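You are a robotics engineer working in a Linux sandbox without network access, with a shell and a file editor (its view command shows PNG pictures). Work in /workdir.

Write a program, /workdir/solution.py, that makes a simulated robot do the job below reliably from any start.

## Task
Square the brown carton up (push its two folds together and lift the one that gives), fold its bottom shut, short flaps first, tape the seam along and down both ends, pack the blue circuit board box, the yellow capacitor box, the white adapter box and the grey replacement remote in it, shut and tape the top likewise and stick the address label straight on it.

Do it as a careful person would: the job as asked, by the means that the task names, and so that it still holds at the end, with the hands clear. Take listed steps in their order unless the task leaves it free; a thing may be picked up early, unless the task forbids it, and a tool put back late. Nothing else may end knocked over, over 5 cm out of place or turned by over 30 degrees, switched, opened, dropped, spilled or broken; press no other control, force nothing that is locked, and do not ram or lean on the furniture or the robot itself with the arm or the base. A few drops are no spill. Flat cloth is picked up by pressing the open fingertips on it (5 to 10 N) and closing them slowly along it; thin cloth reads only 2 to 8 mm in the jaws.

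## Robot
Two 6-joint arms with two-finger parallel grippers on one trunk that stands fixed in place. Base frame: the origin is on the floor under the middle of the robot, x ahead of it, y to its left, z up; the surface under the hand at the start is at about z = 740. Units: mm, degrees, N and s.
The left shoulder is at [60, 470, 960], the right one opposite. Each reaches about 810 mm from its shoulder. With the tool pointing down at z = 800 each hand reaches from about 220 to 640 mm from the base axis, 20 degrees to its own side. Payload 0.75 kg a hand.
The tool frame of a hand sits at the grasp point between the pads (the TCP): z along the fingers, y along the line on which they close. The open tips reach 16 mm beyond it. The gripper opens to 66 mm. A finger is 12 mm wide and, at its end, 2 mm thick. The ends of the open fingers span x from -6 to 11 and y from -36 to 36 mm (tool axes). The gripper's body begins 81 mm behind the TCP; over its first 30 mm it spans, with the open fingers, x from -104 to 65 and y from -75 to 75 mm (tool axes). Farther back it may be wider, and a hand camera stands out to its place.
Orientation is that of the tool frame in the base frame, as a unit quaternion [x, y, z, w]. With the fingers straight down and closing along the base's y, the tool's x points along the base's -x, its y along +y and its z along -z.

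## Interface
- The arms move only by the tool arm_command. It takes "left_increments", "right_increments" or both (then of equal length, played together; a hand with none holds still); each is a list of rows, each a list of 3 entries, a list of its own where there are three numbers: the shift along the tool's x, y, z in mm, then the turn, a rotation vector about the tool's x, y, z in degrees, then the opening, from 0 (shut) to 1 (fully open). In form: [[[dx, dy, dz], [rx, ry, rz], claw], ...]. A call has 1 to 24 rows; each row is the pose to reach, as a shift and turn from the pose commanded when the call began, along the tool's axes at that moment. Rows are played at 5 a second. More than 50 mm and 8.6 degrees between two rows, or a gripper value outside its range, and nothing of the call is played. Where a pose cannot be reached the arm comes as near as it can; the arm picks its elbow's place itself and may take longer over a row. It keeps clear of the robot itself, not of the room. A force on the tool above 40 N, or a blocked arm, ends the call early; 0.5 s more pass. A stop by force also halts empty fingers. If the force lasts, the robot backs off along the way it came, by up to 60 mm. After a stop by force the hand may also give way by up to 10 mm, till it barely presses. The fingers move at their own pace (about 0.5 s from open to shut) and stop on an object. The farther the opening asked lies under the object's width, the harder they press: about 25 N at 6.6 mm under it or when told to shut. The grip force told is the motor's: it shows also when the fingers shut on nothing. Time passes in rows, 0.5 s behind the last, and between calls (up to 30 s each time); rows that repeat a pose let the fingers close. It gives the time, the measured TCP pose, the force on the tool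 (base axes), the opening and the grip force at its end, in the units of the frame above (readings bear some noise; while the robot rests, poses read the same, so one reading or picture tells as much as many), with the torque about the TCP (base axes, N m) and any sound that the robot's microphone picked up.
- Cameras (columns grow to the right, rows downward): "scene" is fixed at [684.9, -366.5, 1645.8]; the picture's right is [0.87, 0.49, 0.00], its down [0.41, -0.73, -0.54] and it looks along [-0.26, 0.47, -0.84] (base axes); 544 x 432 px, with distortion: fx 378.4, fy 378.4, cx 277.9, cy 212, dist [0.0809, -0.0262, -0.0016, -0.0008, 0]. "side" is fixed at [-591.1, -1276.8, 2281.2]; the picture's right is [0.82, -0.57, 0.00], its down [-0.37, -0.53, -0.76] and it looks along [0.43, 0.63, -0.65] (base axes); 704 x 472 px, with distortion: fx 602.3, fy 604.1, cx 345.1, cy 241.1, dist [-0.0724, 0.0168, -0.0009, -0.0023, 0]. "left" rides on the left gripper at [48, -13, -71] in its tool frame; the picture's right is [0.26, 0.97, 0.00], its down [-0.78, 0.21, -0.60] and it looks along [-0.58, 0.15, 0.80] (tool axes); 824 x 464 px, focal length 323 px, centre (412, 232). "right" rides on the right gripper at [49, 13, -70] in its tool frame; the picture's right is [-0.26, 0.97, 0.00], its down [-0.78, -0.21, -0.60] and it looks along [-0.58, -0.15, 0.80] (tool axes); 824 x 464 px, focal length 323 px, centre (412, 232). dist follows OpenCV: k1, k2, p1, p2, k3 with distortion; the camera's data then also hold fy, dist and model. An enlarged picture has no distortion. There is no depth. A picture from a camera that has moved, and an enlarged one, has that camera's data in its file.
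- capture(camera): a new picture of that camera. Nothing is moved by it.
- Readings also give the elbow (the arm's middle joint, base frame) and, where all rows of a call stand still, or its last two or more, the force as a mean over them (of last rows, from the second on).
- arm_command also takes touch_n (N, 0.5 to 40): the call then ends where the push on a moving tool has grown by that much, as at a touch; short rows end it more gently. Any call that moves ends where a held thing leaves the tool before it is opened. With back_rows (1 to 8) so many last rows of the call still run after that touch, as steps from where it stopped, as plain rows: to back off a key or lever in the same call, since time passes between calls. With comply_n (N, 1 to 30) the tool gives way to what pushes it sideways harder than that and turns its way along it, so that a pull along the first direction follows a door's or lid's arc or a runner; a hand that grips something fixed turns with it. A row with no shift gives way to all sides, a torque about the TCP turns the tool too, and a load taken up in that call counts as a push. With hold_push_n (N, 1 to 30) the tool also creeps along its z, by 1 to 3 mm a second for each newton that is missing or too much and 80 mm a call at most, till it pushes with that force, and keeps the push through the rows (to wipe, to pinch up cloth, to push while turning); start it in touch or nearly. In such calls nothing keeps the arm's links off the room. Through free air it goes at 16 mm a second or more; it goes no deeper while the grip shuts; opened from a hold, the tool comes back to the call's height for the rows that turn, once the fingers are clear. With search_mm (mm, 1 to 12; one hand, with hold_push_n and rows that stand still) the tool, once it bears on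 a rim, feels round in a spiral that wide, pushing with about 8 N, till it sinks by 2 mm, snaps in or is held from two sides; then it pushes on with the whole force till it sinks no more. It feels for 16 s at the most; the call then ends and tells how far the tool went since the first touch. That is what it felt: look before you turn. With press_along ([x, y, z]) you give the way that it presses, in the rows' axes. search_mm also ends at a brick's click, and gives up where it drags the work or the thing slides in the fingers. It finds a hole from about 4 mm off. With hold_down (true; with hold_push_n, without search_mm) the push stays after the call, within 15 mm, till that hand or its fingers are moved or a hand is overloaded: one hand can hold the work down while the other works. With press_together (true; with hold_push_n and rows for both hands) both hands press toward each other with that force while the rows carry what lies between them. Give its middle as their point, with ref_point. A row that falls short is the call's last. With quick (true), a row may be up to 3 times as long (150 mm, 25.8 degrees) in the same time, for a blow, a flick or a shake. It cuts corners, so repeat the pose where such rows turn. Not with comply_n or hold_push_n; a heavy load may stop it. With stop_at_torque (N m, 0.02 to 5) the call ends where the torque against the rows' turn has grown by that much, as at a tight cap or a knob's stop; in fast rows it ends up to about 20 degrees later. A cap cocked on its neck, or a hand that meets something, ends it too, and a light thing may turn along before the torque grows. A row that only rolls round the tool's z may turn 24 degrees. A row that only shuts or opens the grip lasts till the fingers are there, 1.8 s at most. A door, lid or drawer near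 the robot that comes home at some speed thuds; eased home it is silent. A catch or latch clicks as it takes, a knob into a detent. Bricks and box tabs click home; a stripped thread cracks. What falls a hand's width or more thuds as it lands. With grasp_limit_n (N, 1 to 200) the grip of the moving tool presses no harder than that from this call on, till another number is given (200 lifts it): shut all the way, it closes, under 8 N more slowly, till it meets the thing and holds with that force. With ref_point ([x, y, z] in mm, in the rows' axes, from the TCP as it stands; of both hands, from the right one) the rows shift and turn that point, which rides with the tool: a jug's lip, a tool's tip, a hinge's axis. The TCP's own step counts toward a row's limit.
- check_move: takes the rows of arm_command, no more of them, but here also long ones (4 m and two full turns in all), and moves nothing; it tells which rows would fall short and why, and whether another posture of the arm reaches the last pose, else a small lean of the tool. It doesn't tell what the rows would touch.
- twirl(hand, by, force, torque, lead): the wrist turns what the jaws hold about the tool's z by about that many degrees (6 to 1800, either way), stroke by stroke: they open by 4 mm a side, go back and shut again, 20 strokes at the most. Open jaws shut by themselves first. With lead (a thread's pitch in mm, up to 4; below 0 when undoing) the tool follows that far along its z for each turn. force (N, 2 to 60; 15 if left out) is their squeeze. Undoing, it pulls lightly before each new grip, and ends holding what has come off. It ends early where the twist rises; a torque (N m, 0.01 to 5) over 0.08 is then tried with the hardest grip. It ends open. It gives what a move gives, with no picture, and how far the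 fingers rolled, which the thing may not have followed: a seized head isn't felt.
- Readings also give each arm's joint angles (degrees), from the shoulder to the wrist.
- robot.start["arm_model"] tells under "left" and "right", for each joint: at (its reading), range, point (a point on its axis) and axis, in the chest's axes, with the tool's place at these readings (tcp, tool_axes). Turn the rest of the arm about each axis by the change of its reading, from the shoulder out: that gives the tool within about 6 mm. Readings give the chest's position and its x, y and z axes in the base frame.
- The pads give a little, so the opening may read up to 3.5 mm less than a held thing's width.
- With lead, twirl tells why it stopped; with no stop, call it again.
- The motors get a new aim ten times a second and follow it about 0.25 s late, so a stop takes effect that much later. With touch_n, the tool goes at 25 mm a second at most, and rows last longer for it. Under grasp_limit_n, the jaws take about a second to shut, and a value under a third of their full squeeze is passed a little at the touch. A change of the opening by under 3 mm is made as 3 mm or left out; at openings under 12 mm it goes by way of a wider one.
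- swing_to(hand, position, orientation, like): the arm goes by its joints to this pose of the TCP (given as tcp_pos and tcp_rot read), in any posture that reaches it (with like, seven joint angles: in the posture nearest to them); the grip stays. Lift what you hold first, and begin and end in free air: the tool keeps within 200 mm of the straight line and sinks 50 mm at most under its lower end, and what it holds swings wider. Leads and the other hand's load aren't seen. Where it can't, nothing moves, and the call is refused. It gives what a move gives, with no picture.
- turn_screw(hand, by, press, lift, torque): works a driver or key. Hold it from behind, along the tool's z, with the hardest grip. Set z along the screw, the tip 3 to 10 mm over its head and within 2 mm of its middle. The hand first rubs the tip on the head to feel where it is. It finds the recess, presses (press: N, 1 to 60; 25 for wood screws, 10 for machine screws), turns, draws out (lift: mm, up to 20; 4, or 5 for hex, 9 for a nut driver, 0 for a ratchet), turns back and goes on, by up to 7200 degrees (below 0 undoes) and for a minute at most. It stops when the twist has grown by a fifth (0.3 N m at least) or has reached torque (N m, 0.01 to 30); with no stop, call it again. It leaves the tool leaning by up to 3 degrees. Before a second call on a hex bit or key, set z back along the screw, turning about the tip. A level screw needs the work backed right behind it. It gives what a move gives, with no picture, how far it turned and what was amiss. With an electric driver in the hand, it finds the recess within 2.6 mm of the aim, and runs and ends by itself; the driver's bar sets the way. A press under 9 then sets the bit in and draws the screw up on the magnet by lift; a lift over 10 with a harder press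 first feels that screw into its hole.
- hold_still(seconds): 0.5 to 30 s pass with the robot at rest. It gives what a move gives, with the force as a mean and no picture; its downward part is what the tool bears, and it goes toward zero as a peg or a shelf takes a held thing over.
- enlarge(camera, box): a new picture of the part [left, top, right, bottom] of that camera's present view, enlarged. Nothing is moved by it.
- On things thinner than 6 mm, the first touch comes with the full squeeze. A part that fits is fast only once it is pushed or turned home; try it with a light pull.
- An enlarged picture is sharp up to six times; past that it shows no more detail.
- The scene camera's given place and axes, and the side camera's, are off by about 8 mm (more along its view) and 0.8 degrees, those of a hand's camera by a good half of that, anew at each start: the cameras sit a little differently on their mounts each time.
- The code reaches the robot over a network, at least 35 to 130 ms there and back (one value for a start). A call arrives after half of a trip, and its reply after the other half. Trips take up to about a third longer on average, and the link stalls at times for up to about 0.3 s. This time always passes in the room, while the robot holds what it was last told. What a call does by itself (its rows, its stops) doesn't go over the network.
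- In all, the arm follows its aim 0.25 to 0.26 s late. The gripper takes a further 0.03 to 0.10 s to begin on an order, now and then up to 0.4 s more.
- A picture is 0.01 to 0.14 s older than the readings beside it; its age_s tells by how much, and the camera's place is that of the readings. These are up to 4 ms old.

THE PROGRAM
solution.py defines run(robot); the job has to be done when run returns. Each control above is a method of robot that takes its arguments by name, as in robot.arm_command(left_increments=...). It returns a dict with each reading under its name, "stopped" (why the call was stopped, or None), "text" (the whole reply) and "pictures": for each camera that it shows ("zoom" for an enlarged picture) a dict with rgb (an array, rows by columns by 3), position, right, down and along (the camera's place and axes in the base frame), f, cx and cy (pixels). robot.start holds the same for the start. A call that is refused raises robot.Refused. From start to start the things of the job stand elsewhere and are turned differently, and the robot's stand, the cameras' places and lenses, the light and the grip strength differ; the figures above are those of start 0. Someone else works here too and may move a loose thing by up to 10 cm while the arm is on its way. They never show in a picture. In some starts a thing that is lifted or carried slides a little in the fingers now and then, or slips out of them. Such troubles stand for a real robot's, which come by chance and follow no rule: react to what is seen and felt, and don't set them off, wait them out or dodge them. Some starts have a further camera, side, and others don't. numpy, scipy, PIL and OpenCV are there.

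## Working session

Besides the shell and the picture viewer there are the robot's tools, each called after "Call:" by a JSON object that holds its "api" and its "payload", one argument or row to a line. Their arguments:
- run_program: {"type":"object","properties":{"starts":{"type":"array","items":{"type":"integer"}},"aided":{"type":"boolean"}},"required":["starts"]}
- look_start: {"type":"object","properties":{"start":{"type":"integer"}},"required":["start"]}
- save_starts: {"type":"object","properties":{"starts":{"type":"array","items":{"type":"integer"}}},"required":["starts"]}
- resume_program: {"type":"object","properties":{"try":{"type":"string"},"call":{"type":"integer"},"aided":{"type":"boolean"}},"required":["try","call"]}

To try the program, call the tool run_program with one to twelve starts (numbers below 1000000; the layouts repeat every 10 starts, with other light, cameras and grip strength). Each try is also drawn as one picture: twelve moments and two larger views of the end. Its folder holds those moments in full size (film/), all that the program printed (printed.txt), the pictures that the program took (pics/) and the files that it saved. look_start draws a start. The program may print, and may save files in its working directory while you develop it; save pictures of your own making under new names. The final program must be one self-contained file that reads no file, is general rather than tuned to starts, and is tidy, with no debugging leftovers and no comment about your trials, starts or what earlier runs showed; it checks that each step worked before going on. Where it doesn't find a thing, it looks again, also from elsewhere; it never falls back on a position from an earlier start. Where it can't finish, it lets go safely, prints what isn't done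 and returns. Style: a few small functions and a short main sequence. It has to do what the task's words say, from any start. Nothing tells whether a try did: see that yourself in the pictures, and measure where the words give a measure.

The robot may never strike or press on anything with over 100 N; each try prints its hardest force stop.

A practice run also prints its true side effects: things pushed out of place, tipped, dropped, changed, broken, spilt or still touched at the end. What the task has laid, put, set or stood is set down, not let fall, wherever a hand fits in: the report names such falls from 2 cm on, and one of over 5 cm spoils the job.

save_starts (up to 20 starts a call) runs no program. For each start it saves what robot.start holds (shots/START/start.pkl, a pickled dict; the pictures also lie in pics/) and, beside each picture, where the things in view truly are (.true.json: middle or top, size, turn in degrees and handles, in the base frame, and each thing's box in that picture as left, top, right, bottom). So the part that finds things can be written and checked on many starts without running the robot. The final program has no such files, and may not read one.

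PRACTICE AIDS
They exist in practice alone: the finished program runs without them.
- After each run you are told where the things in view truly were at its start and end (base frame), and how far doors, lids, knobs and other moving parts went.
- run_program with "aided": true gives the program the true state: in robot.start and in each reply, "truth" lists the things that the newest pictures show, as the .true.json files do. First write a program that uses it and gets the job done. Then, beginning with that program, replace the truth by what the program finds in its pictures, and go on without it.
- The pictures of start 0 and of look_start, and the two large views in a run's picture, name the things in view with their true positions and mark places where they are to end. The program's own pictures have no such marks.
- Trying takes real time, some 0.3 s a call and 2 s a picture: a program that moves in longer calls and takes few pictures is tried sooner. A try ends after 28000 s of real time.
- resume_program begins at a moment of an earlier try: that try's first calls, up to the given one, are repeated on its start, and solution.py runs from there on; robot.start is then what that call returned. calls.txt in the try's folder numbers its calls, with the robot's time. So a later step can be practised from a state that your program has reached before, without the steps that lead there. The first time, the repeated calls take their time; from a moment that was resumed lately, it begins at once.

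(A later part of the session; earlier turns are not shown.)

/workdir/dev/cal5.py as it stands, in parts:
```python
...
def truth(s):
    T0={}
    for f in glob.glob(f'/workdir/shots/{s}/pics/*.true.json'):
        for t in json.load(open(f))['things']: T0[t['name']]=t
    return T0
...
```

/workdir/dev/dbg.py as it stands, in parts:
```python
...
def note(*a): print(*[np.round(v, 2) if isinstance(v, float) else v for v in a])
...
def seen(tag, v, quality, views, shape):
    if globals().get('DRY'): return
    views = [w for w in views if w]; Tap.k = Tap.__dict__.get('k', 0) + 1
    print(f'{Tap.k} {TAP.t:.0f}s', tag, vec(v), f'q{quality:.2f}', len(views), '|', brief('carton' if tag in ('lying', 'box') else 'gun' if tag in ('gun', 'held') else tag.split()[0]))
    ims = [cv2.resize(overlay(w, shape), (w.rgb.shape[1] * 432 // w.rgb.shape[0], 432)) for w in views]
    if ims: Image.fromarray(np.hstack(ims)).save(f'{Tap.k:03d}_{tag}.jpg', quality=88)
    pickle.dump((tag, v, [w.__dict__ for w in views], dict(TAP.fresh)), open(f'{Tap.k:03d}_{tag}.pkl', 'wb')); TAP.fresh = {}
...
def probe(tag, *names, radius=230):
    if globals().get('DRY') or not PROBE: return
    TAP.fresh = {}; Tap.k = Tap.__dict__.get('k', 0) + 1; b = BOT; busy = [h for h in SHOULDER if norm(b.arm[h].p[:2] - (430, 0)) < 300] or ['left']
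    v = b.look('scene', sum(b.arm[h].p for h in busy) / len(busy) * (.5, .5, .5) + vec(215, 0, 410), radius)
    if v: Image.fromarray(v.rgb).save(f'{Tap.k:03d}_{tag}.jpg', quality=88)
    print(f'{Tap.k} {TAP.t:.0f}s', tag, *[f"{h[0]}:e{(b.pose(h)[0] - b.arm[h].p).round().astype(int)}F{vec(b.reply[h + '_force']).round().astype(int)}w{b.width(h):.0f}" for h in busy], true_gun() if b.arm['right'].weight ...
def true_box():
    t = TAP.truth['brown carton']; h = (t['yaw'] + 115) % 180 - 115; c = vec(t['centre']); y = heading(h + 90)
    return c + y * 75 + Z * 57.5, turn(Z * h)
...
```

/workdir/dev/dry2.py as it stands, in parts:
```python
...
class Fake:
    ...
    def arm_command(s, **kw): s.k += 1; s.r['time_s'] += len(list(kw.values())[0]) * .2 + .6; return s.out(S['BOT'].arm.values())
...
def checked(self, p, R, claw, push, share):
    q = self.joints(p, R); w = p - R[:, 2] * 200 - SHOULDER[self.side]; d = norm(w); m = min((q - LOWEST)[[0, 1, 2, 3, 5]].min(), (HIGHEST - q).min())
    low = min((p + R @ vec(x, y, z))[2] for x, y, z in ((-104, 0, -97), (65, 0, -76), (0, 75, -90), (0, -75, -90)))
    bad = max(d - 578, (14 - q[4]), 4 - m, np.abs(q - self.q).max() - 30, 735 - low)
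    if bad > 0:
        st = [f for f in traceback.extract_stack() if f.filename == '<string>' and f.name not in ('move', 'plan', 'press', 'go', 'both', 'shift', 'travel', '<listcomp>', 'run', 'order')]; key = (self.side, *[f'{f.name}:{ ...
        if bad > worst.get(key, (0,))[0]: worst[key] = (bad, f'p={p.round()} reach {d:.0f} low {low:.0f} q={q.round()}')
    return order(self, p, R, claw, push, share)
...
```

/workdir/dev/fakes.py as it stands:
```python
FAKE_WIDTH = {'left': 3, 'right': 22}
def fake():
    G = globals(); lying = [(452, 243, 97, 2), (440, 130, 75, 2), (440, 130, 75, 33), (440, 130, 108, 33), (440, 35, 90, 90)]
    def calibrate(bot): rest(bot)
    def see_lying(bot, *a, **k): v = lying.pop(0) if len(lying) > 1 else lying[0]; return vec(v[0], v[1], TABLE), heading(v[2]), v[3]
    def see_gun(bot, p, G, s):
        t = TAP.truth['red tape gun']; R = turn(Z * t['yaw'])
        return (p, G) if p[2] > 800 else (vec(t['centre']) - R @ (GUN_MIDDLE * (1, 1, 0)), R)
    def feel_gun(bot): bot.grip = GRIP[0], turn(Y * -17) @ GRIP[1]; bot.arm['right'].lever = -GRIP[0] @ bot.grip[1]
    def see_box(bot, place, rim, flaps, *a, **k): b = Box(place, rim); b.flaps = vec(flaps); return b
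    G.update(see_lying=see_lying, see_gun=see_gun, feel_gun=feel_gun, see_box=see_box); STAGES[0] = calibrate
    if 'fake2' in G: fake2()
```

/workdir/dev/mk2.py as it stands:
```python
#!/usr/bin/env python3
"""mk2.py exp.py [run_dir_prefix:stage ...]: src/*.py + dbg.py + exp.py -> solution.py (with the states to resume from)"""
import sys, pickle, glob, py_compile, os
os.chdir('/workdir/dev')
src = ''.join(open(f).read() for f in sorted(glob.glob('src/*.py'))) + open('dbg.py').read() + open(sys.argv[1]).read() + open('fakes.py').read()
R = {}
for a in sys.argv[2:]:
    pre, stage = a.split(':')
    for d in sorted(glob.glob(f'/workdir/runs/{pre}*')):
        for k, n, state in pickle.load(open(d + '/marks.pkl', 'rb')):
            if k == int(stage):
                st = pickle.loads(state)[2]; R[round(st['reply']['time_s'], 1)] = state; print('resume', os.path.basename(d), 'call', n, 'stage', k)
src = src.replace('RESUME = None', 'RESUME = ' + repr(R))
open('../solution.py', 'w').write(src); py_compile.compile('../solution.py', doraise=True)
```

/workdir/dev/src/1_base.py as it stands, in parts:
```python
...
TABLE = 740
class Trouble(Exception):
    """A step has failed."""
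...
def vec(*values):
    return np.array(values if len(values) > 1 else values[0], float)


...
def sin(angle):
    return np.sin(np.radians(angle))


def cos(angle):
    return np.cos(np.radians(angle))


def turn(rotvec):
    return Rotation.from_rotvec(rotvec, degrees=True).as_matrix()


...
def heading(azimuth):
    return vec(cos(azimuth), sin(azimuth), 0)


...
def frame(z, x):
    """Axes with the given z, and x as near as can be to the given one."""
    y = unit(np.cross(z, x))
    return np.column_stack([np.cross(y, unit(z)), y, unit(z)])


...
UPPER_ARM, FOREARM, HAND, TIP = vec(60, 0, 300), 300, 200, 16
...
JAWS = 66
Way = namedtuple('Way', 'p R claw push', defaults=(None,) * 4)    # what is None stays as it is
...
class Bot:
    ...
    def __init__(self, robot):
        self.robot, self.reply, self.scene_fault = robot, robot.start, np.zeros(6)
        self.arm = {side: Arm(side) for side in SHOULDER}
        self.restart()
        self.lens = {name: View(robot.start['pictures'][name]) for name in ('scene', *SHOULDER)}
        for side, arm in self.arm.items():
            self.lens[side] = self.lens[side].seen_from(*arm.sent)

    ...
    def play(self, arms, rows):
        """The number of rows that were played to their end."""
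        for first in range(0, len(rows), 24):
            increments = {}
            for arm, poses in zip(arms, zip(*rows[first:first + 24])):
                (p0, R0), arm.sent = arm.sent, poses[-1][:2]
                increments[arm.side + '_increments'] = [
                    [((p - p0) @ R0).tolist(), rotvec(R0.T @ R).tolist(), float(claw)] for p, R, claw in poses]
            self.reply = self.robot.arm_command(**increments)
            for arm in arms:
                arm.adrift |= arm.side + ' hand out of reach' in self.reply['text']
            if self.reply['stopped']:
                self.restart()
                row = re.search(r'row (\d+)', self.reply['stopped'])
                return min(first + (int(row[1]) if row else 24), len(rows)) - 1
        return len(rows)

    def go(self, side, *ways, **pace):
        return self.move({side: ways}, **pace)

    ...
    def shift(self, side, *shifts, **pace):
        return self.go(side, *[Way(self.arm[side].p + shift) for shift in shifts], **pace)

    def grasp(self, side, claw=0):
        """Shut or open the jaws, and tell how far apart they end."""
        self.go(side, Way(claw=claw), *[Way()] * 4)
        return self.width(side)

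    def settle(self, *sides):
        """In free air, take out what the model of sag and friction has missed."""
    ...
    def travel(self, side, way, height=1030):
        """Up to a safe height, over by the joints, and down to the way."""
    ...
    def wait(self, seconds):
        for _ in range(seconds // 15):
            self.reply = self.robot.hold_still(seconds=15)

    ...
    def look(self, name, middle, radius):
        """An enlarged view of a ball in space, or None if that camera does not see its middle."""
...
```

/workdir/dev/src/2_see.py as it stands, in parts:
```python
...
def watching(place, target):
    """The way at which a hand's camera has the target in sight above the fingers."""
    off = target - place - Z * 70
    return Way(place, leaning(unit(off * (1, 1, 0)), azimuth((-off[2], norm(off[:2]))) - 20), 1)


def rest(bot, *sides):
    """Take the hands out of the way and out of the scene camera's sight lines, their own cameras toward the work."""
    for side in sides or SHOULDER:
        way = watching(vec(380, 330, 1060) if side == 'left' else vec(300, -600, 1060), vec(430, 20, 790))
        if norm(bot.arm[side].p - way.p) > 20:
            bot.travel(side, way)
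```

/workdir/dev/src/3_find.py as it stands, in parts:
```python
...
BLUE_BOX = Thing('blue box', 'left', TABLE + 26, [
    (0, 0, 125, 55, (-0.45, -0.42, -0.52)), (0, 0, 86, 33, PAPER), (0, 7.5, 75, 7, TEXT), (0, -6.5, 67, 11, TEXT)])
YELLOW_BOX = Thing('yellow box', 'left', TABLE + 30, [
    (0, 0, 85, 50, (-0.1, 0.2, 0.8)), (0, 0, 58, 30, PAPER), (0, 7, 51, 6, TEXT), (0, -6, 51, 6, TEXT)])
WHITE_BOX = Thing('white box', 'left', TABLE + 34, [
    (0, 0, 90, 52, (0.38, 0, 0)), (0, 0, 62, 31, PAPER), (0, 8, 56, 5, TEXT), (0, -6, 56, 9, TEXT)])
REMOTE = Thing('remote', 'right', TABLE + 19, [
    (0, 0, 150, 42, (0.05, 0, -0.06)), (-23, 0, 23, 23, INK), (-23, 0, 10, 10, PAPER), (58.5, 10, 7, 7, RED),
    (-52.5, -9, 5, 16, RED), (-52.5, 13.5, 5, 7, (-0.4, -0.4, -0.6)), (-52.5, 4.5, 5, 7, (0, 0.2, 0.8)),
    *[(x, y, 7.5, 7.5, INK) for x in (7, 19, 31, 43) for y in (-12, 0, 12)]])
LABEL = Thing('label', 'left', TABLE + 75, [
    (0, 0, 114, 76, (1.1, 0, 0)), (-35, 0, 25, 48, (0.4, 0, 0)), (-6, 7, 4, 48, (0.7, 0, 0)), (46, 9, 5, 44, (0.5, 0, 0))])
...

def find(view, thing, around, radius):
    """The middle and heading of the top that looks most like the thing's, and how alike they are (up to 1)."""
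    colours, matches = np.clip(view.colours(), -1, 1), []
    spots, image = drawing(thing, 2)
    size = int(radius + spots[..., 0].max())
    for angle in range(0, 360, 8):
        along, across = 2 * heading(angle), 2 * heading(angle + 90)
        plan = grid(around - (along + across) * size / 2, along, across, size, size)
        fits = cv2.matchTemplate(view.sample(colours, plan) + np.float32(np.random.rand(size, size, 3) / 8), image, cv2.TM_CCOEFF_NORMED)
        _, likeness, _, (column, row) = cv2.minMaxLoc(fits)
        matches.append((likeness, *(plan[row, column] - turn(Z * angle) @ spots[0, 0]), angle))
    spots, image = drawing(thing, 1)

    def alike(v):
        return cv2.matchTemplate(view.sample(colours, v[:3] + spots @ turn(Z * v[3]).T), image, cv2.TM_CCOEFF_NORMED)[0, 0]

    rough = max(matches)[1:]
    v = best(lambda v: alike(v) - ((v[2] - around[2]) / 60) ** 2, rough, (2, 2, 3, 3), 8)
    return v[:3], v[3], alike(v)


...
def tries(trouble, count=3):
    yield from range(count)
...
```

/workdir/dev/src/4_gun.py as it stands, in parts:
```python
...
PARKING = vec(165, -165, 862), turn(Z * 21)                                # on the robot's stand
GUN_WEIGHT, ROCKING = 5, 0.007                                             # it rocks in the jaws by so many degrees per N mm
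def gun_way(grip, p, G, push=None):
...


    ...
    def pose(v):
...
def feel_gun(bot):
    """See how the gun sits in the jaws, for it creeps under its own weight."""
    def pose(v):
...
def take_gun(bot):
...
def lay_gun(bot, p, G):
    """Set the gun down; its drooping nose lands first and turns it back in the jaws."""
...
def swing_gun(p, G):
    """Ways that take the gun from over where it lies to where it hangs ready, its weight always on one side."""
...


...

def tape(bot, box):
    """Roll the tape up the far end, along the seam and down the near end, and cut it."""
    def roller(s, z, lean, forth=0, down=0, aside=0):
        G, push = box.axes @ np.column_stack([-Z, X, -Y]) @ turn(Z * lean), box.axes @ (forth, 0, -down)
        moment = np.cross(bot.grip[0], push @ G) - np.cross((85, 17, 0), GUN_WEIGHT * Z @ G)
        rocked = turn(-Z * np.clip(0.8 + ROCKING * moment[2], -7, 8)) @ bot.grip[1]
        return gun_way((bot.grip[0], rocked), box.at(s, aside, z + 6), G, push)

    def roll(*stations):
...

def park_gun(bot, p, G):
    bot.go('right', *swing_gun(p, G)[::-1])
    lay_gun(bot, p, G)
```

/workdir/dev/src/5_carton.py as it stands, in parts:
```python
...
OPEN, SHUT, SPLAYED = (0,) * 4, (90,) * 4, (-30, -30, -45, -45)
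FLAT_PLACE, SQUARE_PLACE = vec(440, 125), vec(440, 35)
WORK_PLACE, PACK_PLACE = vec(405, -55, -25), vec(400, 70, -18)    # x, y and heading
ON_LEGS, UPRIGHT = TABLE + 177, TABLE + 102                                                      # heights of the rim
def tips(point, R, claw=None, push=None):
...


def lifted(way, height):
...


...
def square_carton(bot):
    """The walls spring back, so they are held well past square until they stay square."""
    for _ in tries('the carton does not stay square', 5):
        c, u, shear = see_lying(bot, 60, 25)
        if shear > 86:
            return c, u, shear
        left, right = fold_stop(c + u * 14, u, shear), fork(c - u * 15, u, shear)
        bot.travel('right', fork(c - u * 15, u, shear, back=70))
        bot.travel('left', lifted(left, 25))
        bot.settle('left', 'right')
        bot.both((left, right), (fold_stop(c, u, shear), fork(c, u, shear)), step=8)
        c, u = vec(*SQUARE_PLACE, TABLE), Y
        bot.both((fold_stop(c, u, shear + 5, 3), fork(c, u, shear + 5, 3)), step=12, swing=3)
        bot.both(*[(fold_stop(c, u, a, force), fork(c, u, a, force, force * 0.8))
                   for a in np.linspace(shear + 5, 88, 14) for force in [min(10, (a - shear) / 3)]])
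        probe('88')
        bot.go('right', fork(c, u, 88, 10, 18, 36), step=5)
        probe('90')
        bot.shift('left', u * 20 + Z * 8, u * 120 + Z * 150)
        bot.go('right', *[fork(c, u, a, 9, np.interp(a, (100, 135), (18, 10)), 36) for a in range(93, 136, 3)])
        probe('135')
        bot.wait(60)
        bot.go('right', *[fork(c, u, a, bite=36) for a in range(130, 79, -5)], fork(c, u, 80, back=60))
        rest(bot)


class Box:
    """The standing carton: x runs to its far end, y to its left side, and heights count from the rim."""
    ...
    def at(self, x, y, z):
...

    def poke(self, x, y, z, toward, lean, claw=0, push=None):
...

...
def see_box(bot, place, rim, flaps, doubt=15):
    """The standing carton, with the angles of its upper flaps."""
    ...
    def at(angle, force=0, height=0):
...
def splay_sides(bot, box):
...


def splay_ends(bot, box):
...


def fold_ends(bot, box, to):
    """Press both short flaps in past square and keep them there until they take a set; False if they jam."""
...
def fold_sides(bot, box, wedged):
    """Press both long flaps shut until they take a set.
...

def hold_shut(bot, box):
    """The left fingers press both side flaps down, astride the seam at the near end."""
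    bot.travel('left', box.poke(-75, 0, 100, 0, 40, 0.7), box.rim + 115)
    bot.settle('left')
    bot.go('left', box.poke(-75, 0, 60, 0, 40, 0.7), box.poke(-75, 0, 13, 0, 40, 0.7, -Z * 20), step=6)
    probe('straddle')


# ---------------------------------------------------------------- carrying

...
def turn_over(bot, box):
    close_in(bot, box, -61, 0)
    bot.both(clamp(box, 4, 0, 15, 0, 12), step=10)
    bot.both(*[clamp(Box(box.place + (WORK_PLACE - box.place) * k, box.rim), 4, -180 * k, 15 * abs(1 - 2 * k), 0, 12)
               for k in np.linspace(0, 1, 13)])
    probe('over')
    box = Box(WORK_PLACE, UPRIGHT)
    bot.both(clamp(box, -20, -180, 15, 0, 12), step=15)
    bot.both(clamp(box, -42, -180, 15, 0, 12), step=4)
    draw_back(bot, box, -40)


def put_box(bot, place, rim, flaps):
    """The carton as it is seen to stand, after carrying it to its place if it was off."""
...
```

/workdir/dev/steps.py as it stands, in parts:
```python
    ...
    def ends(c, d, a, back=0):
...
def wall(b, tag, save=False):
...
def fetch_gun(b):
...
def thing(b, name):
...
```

View /tmp/m.png

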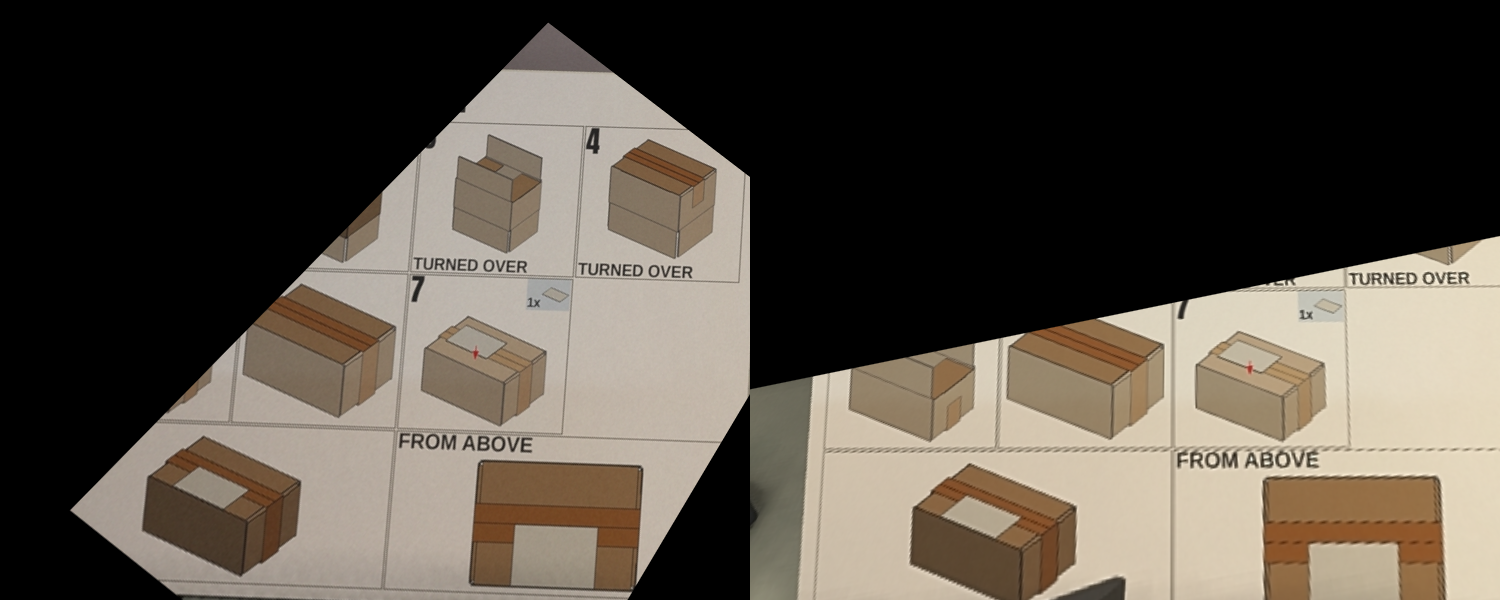

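```bash
cd /workdir/dev
python3 - <<'E'
s=open('src/1_base.py').read()
s=s.replace("self.robot, self.reply, self.scene_fault = robot, robot.start, np.zeros(6)","self.robot, self.reply, self.scene_fault, self.heard = robot, robot.start, np.zeros(6), ''")
s=s.replace("""            self.reply = self.robot.arm_command(**increments)
""","""            self.reply = self.robot.arm_command(**increments)
            self.heard += ' '.join(re.findall(r'heard: .*', self.reply['text']))
""")
open('src/1_base.py','w').write(s)

s=open('src/4_gun.py').read()
a=s.index('def tape('); b=s.index('def park_gun')
s=s[:a]+'''def fetch_gun(bot):
    take_gun(bot)
    bot.go('right', *swing_gun(*bot.gun))
    feel_gun(bot)


def park_gun(bot):
    bot.go('right', *swing_gun(*PARKING)[::-1])
    lay_gun(bot, *PARKING)
    rest(bot)


def return_gun(bot):
    take_gun(bot)
    lay_gun(bot, *bot.home)
    rest(bot)
'''
open('src/4_gun.py','w').write(s)

s=open('src/5_carton.py').read()
s=s.replace("WORK_PLACE, PACK_PLACE = vec(405, -55, -25), vec(400, 70, -18)    # x, y and heading","WORK_PLACE, PACK_PLACE, LABEL_PLACE = vec(402, -62, -25), vec(388, 20, -20), vec(450, 125, 0)    # x, y and heading")
s=s.replace("bot.wait(60)","bot.wait(75)")
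s=s.replace("box.place + (WORK_PLACE - box.place) * k","box.place + (PACK_PLACE - box.place) * k").replace("    box = Box(WORK_PLACE, UPRIGHT)\n","    box, bot.place = Box(PACK_PLACE, UPRIGHT), PACK_PLACE\n")
a=s.index('def hold_shut'); b=s.index('# ---------------------------------------------------------------- carrying')
s=s[:a]+s[b:]
open('src/5_carton.py','w').write(s)
E
cat > src/6_tape.py <<'E'


# ---------------------------------------------------------------- taping

def roller(bot, box, x, z, lean, forth=0, down=0, aside=0):
    """The way that has the gun's roller at a place by the seam, pushing there."""
    G, push = box.axes @ np.column_stack([-Z, X, -Y]) @ turn(Z * lean), box.axes @ (forth, 0, -down)
    moment = np.cross(bot.grip[0], push @ G) - np.cross((85, 17, 0), GUN_WEIGHT * Z @ G)
    rocked = turn(-Z * np.clip(0.5 + ROCKING * moment[2], -7, 7)) @ bot.grip[1]
    return gun_way((bot.grip[0], rocked), box.at(x, aside, z + 6), G, push)


def lay_tape(bot, box):
    """Roll the tape up the far end, along the seam and down the near end, and cut it; tell if it stuck all the way."""
    def roll(*stations):
        bot.heard = ''
        bot.go('right', *[roller(bot, box, *station) for station in stations], step=4, swing=2.5)
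        return 'rip' in bot.heard and 'snap' not in bot.heard

    bot.go('right', roller(bot, box, 140, 40, 14, aside=-80), roller(bot, box, 145, -20, 14), step=20)
    feel_gun(bot)
    bot.go('right', roller(bot, box, 140, -55, 12), step=10)
    bot.settle('right')
    probe('near')
    stuck = [roll((124, -55, 12, -6), (124, -25, 13, -6, -3), (124, -2, 22, -6, -3)),
             roll((121, 15, 25, -3, -3), (110, 17, 28, -1), (108, 12, 28, 0, 10), (42, 12, 28, -1, 11))]
    probe('along')
    feel_gun(bot)
    bot.shift('left', Z * 30, Z * 70 + box.y * 120)
    stuck.append(roll((-25, 12, 35, -1, 11)))
    bot.go('left', box.poke(30, 78, 38, -65, 45), box.poke(30, 48, 23, -65, 45))
    bot.go('left', box.poke(30, 48, 8, -65, 45, push=-Z * 15), step=5)
    stuck.append(roll((-102, 12, 50, -1, 9), (-108, 15, 53, -1, 2), (-132, 14, 55, -1)))
    probe('edge')
    feel_gun(bot)
    stuck.append(roll((-132, -8, 55), (-124, -10, 55, 6), (-124, -52, 55, 6, 2)))
    probe('down')
    roll((-124, -2, 55, 6), (-132, -2, 55), (-132, -46, 55))
    probe('again')
    roll((-130, -48, 40, 2), (-132, -50, 16, 3))
    probe('cut')
    roll((-145, -45, 14))
    bot.go('right', roller(bot, box, -200, -10, 35, aside=-170))
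    bot.shift('left', Z * 50)
    note('stuck', stuck)
    return all(stuck)


def tape(bot, rim):
    """The left fingers hold both long flaps down, astride the seam, while the right hand works the gun."""
    for _ in tries('the tape does not hold'):
        box = put_box(bot, WORK_PLACE, rim, (88, 88, 55, 55))
        bot.travel('left', box.poke(-75, 0, 100, 0, 40, 0.7), box.rim + 115)
        bot.settle('left')
        bot.go('left', box.poke(-75, 0, 60, 0, 40, 0.7), box.poke(-75, 0, 13, 0, 40, 0.7, -Z * 20), step=6)
        probe('straddle')
        fetch_gun(bot)
        stuck = lay_tape(bot, box)
        park_gun(bot)
        if stuck and min(see_box(bot, WORK_PLACE, rim, SHUT).flaps[2:]) > 75:
            return
E
cat > src/7_pack.py <<'E'


# ---------------------------------------------------------------- packing

BENCH = {'left': [(450, 470), (560, 470), (340, 470), (450, 300), (450, 130)],
         'right': [(470, -290), (560, -290), (360, -290), (450, -150)]}


def sightings(bot, thing):
    """Look over the bench from one place after another, and yield where the thing seems to lie and how it is turned."""
    for spot in BENCH[thing.side] * 2:
        spot = vec(*spot, thing.top)
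        bot.travel(thing.side, watching(vec(spot[0] - 130, spot[1] * 0.9, 1030), spot))
        p, angle, likeness = find(bot.look(thing.side, spot, 280), thing, spot, 200)
        if likeness > 0.4:
            yield p, angle
    raise Trouble(f'the {thing.name} is nowhere to be had')


def see_near(bot, thing, p, radius):
    view = bot.look(thing.side, p, 80 + radius)
    return find(view, thing, p, radius) if view else (p, 0, 0)


def bite(thing):
    return min(15, thing.top - TABLE - 6)


def grasping(thing, p, angle):
    """The jaws across a thing; the left hand keeps its bulk away from the wall at the bench's end."""
    along = heading(angle) * -np.sign(cos(angle + 60 * (thing.side == 'left')))
    return tips(vec(p[0], p[1], thing.top - bite(thing)), turn(X * np.clip((p[1] - 525) / 2.5, 0, 15)) @ frame(-Z, along), 1)


def holds(bot, thing):
    return abs(bot.width(thing.side) - thing.marks[0][3] + 1) < 5


def pick(bot, thing):
    """Come down on a thing in stages, looking anew at each, and lift it."""
    side = thing.side
    for p, angle in sightings(bot, thing):
        for height in (150, 60, 60, 60):
            way = grasping(thing, p, angle)
            bot.travel(side, lifted(way._replace(p=way.p + way.R[:, 0] * (20 + height / 8)), height), 840)
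            before, (p, angle, likeness) = p, see_near(bot, thing, vec(*p[:2], thing.top), 110)
            if likeness < 0.5:
                break
            if height < 100 and norm(p[:2] - before[:2]) < 12:
                way = grasping(thing, p, angle)
                bot.travel(side, lifted(way, 35), 0)
                bot.settle(side)
                bot.go(side, way, step=10)
                bot.grasp(side)
                probe('grasp', thing.name[:4])
                if holds(bot, thing):
                    bot.shift(side, Z * 60, step=12)
                if holds(bot, thing):
                    return
                bot.go(side, Way(claw=1), Way(), Way(), lifted(way, 100))
                break


def pack(bot, thing, x, floor, lean):
    """Set a thing down in the carton, crosswise from the left hand or lengthwise from the right.

    The hand leans by the given turn, so that its outer finger clears the wall.
    """
    side, width, tilt = thing.side, thing.marks[0][3], norm(lean)
    height = floor + (thing.top - TABLE - bite(thing)) * cos(tilt) + width / 2 * sin(tilt)
    for _ in tries(f'the {thing.name} does not stay in the hand', 4):
        box = put_box(bot, PACK_PLACE, UPRIGHT, SPLAYED)
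        pick(bot, thing)
        R = box.axes @ turn(lean) @ frame(-Z, Y if side == 'left' else -X)
        hand, axes = bot.pose(side)
        p, _, likeness = see_near(bot, thing, hand + axes[:, 2] * (TIP - bite(thing)), 25)
        slid = np.clip((p - hand) @ axes[:, 0], -20, 20) * (likeness > 0.5)
        way = tips(box.at(x, -10 * (side == 'right'), height + TABLE - UPRIGHT) - R[:, 0] * slid, R)
        above = [Way(way.p - R[:, 2] * back + Z * up, R) for back, up in ((50, 115), (50, 0), (20, 0))]
        bot.travel(side, above[0], 960)
        bot.settle(side)
        if holds(bot, thing):
            bot.go(side, *above[1:], step=15)
            bot.go(side, lifted(way, -2), step=5)
            probe('down', thing.name[:4])
            placed = holds(bot, thing) and bot.pose(side)[0][2] < way.p[2] + 15
            bot.grasp(side, (width + 7) / JAWS)
            bot.go(side, *above[::-1], step=15)
            see_near(bot, thing, way.p, 60)
            if placed:
                return rest(bot)


# ---------------------------------------------------------------- label

STUCK_LABEL = LABEL._replace(top=UPRIGHT + 6, marks=[(0, 0, 120, 82, (0, 0.3, 0.4))] + LABEL.marks)
LABEL_ASIDE = -30


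def pinching(point, toward, pitch, claw=None):
    return tips(point, frame(toward * cos(pitch) - Z * sin(pitch), np.cross(Z, toward)), claw)


def take_label(bot):
    """Pinch the end that stands out from the feeder, and draw the label off."""
    for p, _ in sightings(bot, LABEL):
        bot.travel('left', watching(p + (-130, -20, 170), p), 960)
        p, angle, likeness = see_near(bot, LABEL, p, 60)
        if likeness > 0.6:
            break
    toward = heading(angle) * np.sign(cos(angle))
    end = vec(*p[:2], LABEL.top) - toward * 57
    bot.travel('left', pinching(end - toward * 30 + Z * 20, toward, 35, 0.6), 950)
    bot.settle('left')
    bot.go('left', pinching(end + toward * 14, toward, 35), step=8)
    bot.grasp('left')
    probe('pinch', 'label')
    bot.go('left', pinching(end - toward * 20 + Z * 10, toward, 30), step=5)
    bot.go('left', pinching(end - toward * 100 + Z * 60, toward, 30), pinching(end - toward * 100 + Z * 150, toward, 20), step=10)
    probe('off', 'label')


def stick_label(bot):
    """Lay the label lengthwise on one flap, hold it down with the right hand while the left lets go, and press it on."""
    for _ in tries('the label does not get onto the carton'):
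        box = put_box(bot, LABEL_PLACE, UPRIGHT, SHUT)
        take_label(bot)
        ways = [pinching(box.at(-38, LABEL_ASIDE, 6 + z), box.x, pitch) for z, pitch in ((110, 20), (50, 17), (30, 20), (15, 25), (6, 30))]
        bot.travel('left', ways[0], 960)
        bot.settle('left')
        bot.go('left', *ways[1:], step=6)
        probe('laid', 'label')
        view = bot.look('scene', box.at(0, 0, 6), 120)
        find(view, STUCK_LABEL, box.at(0, LABEL_ASIDE, 6), 40)
        bot.travel('right', box.poke(15, LABEL_ASIDE, 45, 70, 55), 960)
        bot.settle('right')
        bot.go('right', box.poke(15, LABEL_ASIDE, 8, 70, 55, push=-Z * 9), step=5)
        bot.grasp('left', 0.2)
        bot.shift('left', Z * 3 - box.x * 35, step=4)
        probe('out', 'label')
        bot.shift('left', Z * 80 - box.x * 40)
        bot.shift('right', Z * 40)
        rest(bot, 'right')
        bot.travel('left', box.poke(48, LABEL_ASIDE, 40, 0, 25, 0.7), 930)
        bot.settle('left')
        for x in range(48, -49, -24):
            above = box.poke(x, LABEL_ASIDE, 20, 0, 25, 0.7)
            bot.go('left', above, box.poke(x, LABEL_ASIDE, 8, 0, 25, 0.7, -Z * 10), Way(), Way(), above, step=8)
        bot.travel('left', watching(box.at(-110, 40, 190), box.at(0, LABEL_ASIDE, 0)))
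        p, angle, likeness = see_near(bot, STUCK_LABEL, box.at(0, LABEL_ASIDE, 6), 60)
        rest(bot)
        if likeness > 0.5:
            if abs(sin(angle - box.place[2])) > sin(8):
                raise Trouble('the label sits askew')
            return
E
cat > x2.py <<'E'
def s_ends(bot):
    for _ in tries('ends', 2):
        if fold_ends(bot, put_box(bot, WORK_PLACE, ON_LEGS, OPEN), 145): break
def s_sides(bot):
    if not fold_sides(bot, see_box(bot, WORK_PLACE, ON_LEGS, (88, 88, 0, 0)), False): raise Trouble('sides')
def s_tape(bot): tape(bot, ON_LEGS)
def s_flip(bot): turn_over(bot, see_box(bot, WORK_PLACE, ON_LEGS, SHUT))
def s_splay(bot):
    splay_sides(bot, put_box(bot, PACK_PLACE, UPRIGHT, OPEN)); rest(bot); splay_ends(bot, see_box(bot, PACK_PLACE, UPRIGHT, (0, 0, -45, -45))); rest(bot)
def s_blue(bot): pack(bot, BLUE_BOX, 0, 8, 0 * Y)
def s_yellow(bot): pack(bot, YELLOW_BOX, 69, 8, -20 * Y)
def s_white(bot): pack(bot, WHITE_BOX, -69, 8, 20 * Y)
def s_remote(bot): pack(bot, REMOTE, 0, 41, 8 * X)
def s_ends2(bot):
    for _ in tries('ends', 2):
        if fold_ends(bot, put_box(bot, WORK_PLACE, UPRIGHT, SPLAYED), 120): break
def s_sides2(bot):
    if not fold_sides(bot, see_box(bot, WORK_PLACE, UPRIGHT, (70, 70, -45, -45)), True): raise Trouble('sides')
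def s_tape2(bot): tape(bot, UPRIGHT)
def s_home(bot): put_box(bot, LABEL_PLACE, UPRIGHT, SHUT); return_gun(bot)
STAGES = [calibrate, clear_gun_away, open_carton, square_carton, stand_up, s_ends, s_sides, s_tape, s_flip, s_splay, s_blue, s_yellow, s_white, s_remote, s_ends2, s_sides2, s_tape2, s_home, stick_label]
E
python3 - <<'E'
s=open('fakes.py').read()
s=s.replace("    G.update(","""    def find(view, thing, around, radius):
        t = [t for n, t in TAP.truth.items() if thing.name.split()[0] in n and 'feeder' not in n][0]; FAKE_WIDTH[thing.side] = thing.marks[0][3]
        if radius < 30 or thing is STUCK_LABEL: return around, 0, .9
        return vec(*t['centre'][:2], thing.top), t['yaw'] + 90 * (thing is LABEL), .9
    def lay(bot, box, f=lay_tape): f(bot, box); return True
    def take(bot, f=take_gun): FAKE_WIDTH['right'] = 22; f(bot)
    G.update(find=find, lay_tape=lay, take_gun=take)
    G.update(""")
open('fakes.py','w').write(s)
s=open('dbg.py').read()
s=s.replace("def true_box():","""def find(view, thing, around, radius, _find=find):
    p, a, q = _find(view, thing, around, radius); L, W = thing.marks[0][2:4]
    seen(thing.name + f'_r{radius}', (*p, a), q, [view], {0: [p + box((-L / 2, L / 2), (-W / 2, W / 2), (0,)) @ turn(Z * a).T]}); return p, a, q
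def true_box():""").replace("else tag.split()[0]))","else re.split('[ _]', tag)[0]))")
open('dbg.py','w').write(s)
s=open('dry2.py').read()
s=s.replace("'run', 'order')","'run', 'order', 'trace_move', 'roll')")
open('dry2.py','w').write(s)
E
./mk2.py x2.py; for s in 2 5; do ./dry2.py $s; done
```

```text
left splay_sides:910 splay:904 p=[426. 147. 855.] reach 373 low 880 q=[ 37.  19. 115.  52.  14.  36.]
left s_blue:1344 pack:1161 p=[388.  20. 940.] reach 585 low 1016 q=[ 54.  46.  41.   0.  93. -56.]
left s_blue:1344 pack:1164 p=[388.  20. 926.] reach 581 low 1002 q=[ 54.  46.  44.   0.  90. -56.]
left s_blue:1344 pack:1169 p=[388.  20. 940.] reach 585 low 1016 q=[ 54.  46.  41.   0.  93. -56.]
left s_white:1346 pack:1161 p=[344.  36. 952.] reach 603 low 1011 q=[ 53.  55.  23.  12. 118. -53.]
left s_white:1346 pack:1164 p=[344.  36. 937.] reach 599 low 996 q=[ 53.  54.  29.  12. 114. -54.]
left s_white:1346 pack:1169 p=[344.  36. 952.] reach 603 low 1011 q=[ 53.  55.  23.  12. 118. -53.]
left pack:1172 rest:435 p=[330.  55. 978.] reach 588 low 1037 q=[ 53.  44.  39.  12. 113. -54.]
right s_remote:1347 pack:1161 p=[381.   2. 970.] reach 583 low 1045 q=[55. 42. 43.  2. 87. 75.]
right s_remote:1347 pack:1169 p=[381.   2. 970.] reach 583 low 1045 q=[55. 42. 43.  2. 87. 75.]
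left stick_label:1208 take_label:1194 p=[579. 535. 950.] reach 378 low 940 q=[-12.  12. 114.  91.  12. 171.]
 dry done 422 calls 1104 s
right calibrate:1359 rest:435 p=[278.  20. 988.] reach 586 low 1064 q=[66. 41. 41.  0. 99. 66.]
left splay_sides:910 splay:904 p=[426. 147. 855.] reach 373 low 880 q=[ 37.  19. 115.  52.  14.  36.]
left s_blue:1344 pack:1161 p=[388.  20. 940.] reach 585 low 1016 q=[ 54.  46.  41.   0.  93. -56.]
left s_blue:1344 pack:1164 p=[388.  20. 926.] reach 581 low 1002 q=[ 54.  46.  44.   0.  90. -56.]
left s_blue:1344 pack:1169 p=[388.  20. 940.] reach 585 low 1016 q=[ 54.  46.  41.   0.  93. -56.]
left s_white:1346 pack:1161 p=[344.  36. 952.] reach 603 low 1011 q=[ 53.  55.  23.  12. 118. -53.]
left s_white:1346 pack:1164 p=[344.  36. 937.] reach 599 low 996 q=[ 53.  54.  29.  12. 114. -54.]
left s_white:1346 pack:1169 p=[344.  36. 952.] reach 603 low 1011 q=[ 53.  55.  23.  12. 118. -53.]
left pack:1172 rest:435 p=[330.  55. 978.] reach 588 low 1037 q=[ 53.  44.  39.  12. 113. -54.]
right s_remote:1347 pack:1161 p=[381.   2. 970.] reach 583 low 1045 q=[55. 42. 43.  2. 87. 75.]
right s_remote:1347 pack:1169 p=[381.   2. 970.] reach 583 low 1045 q=[55. 42. 43.  2. 87. 75.]
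 dry done 421 calls 1100 s
```

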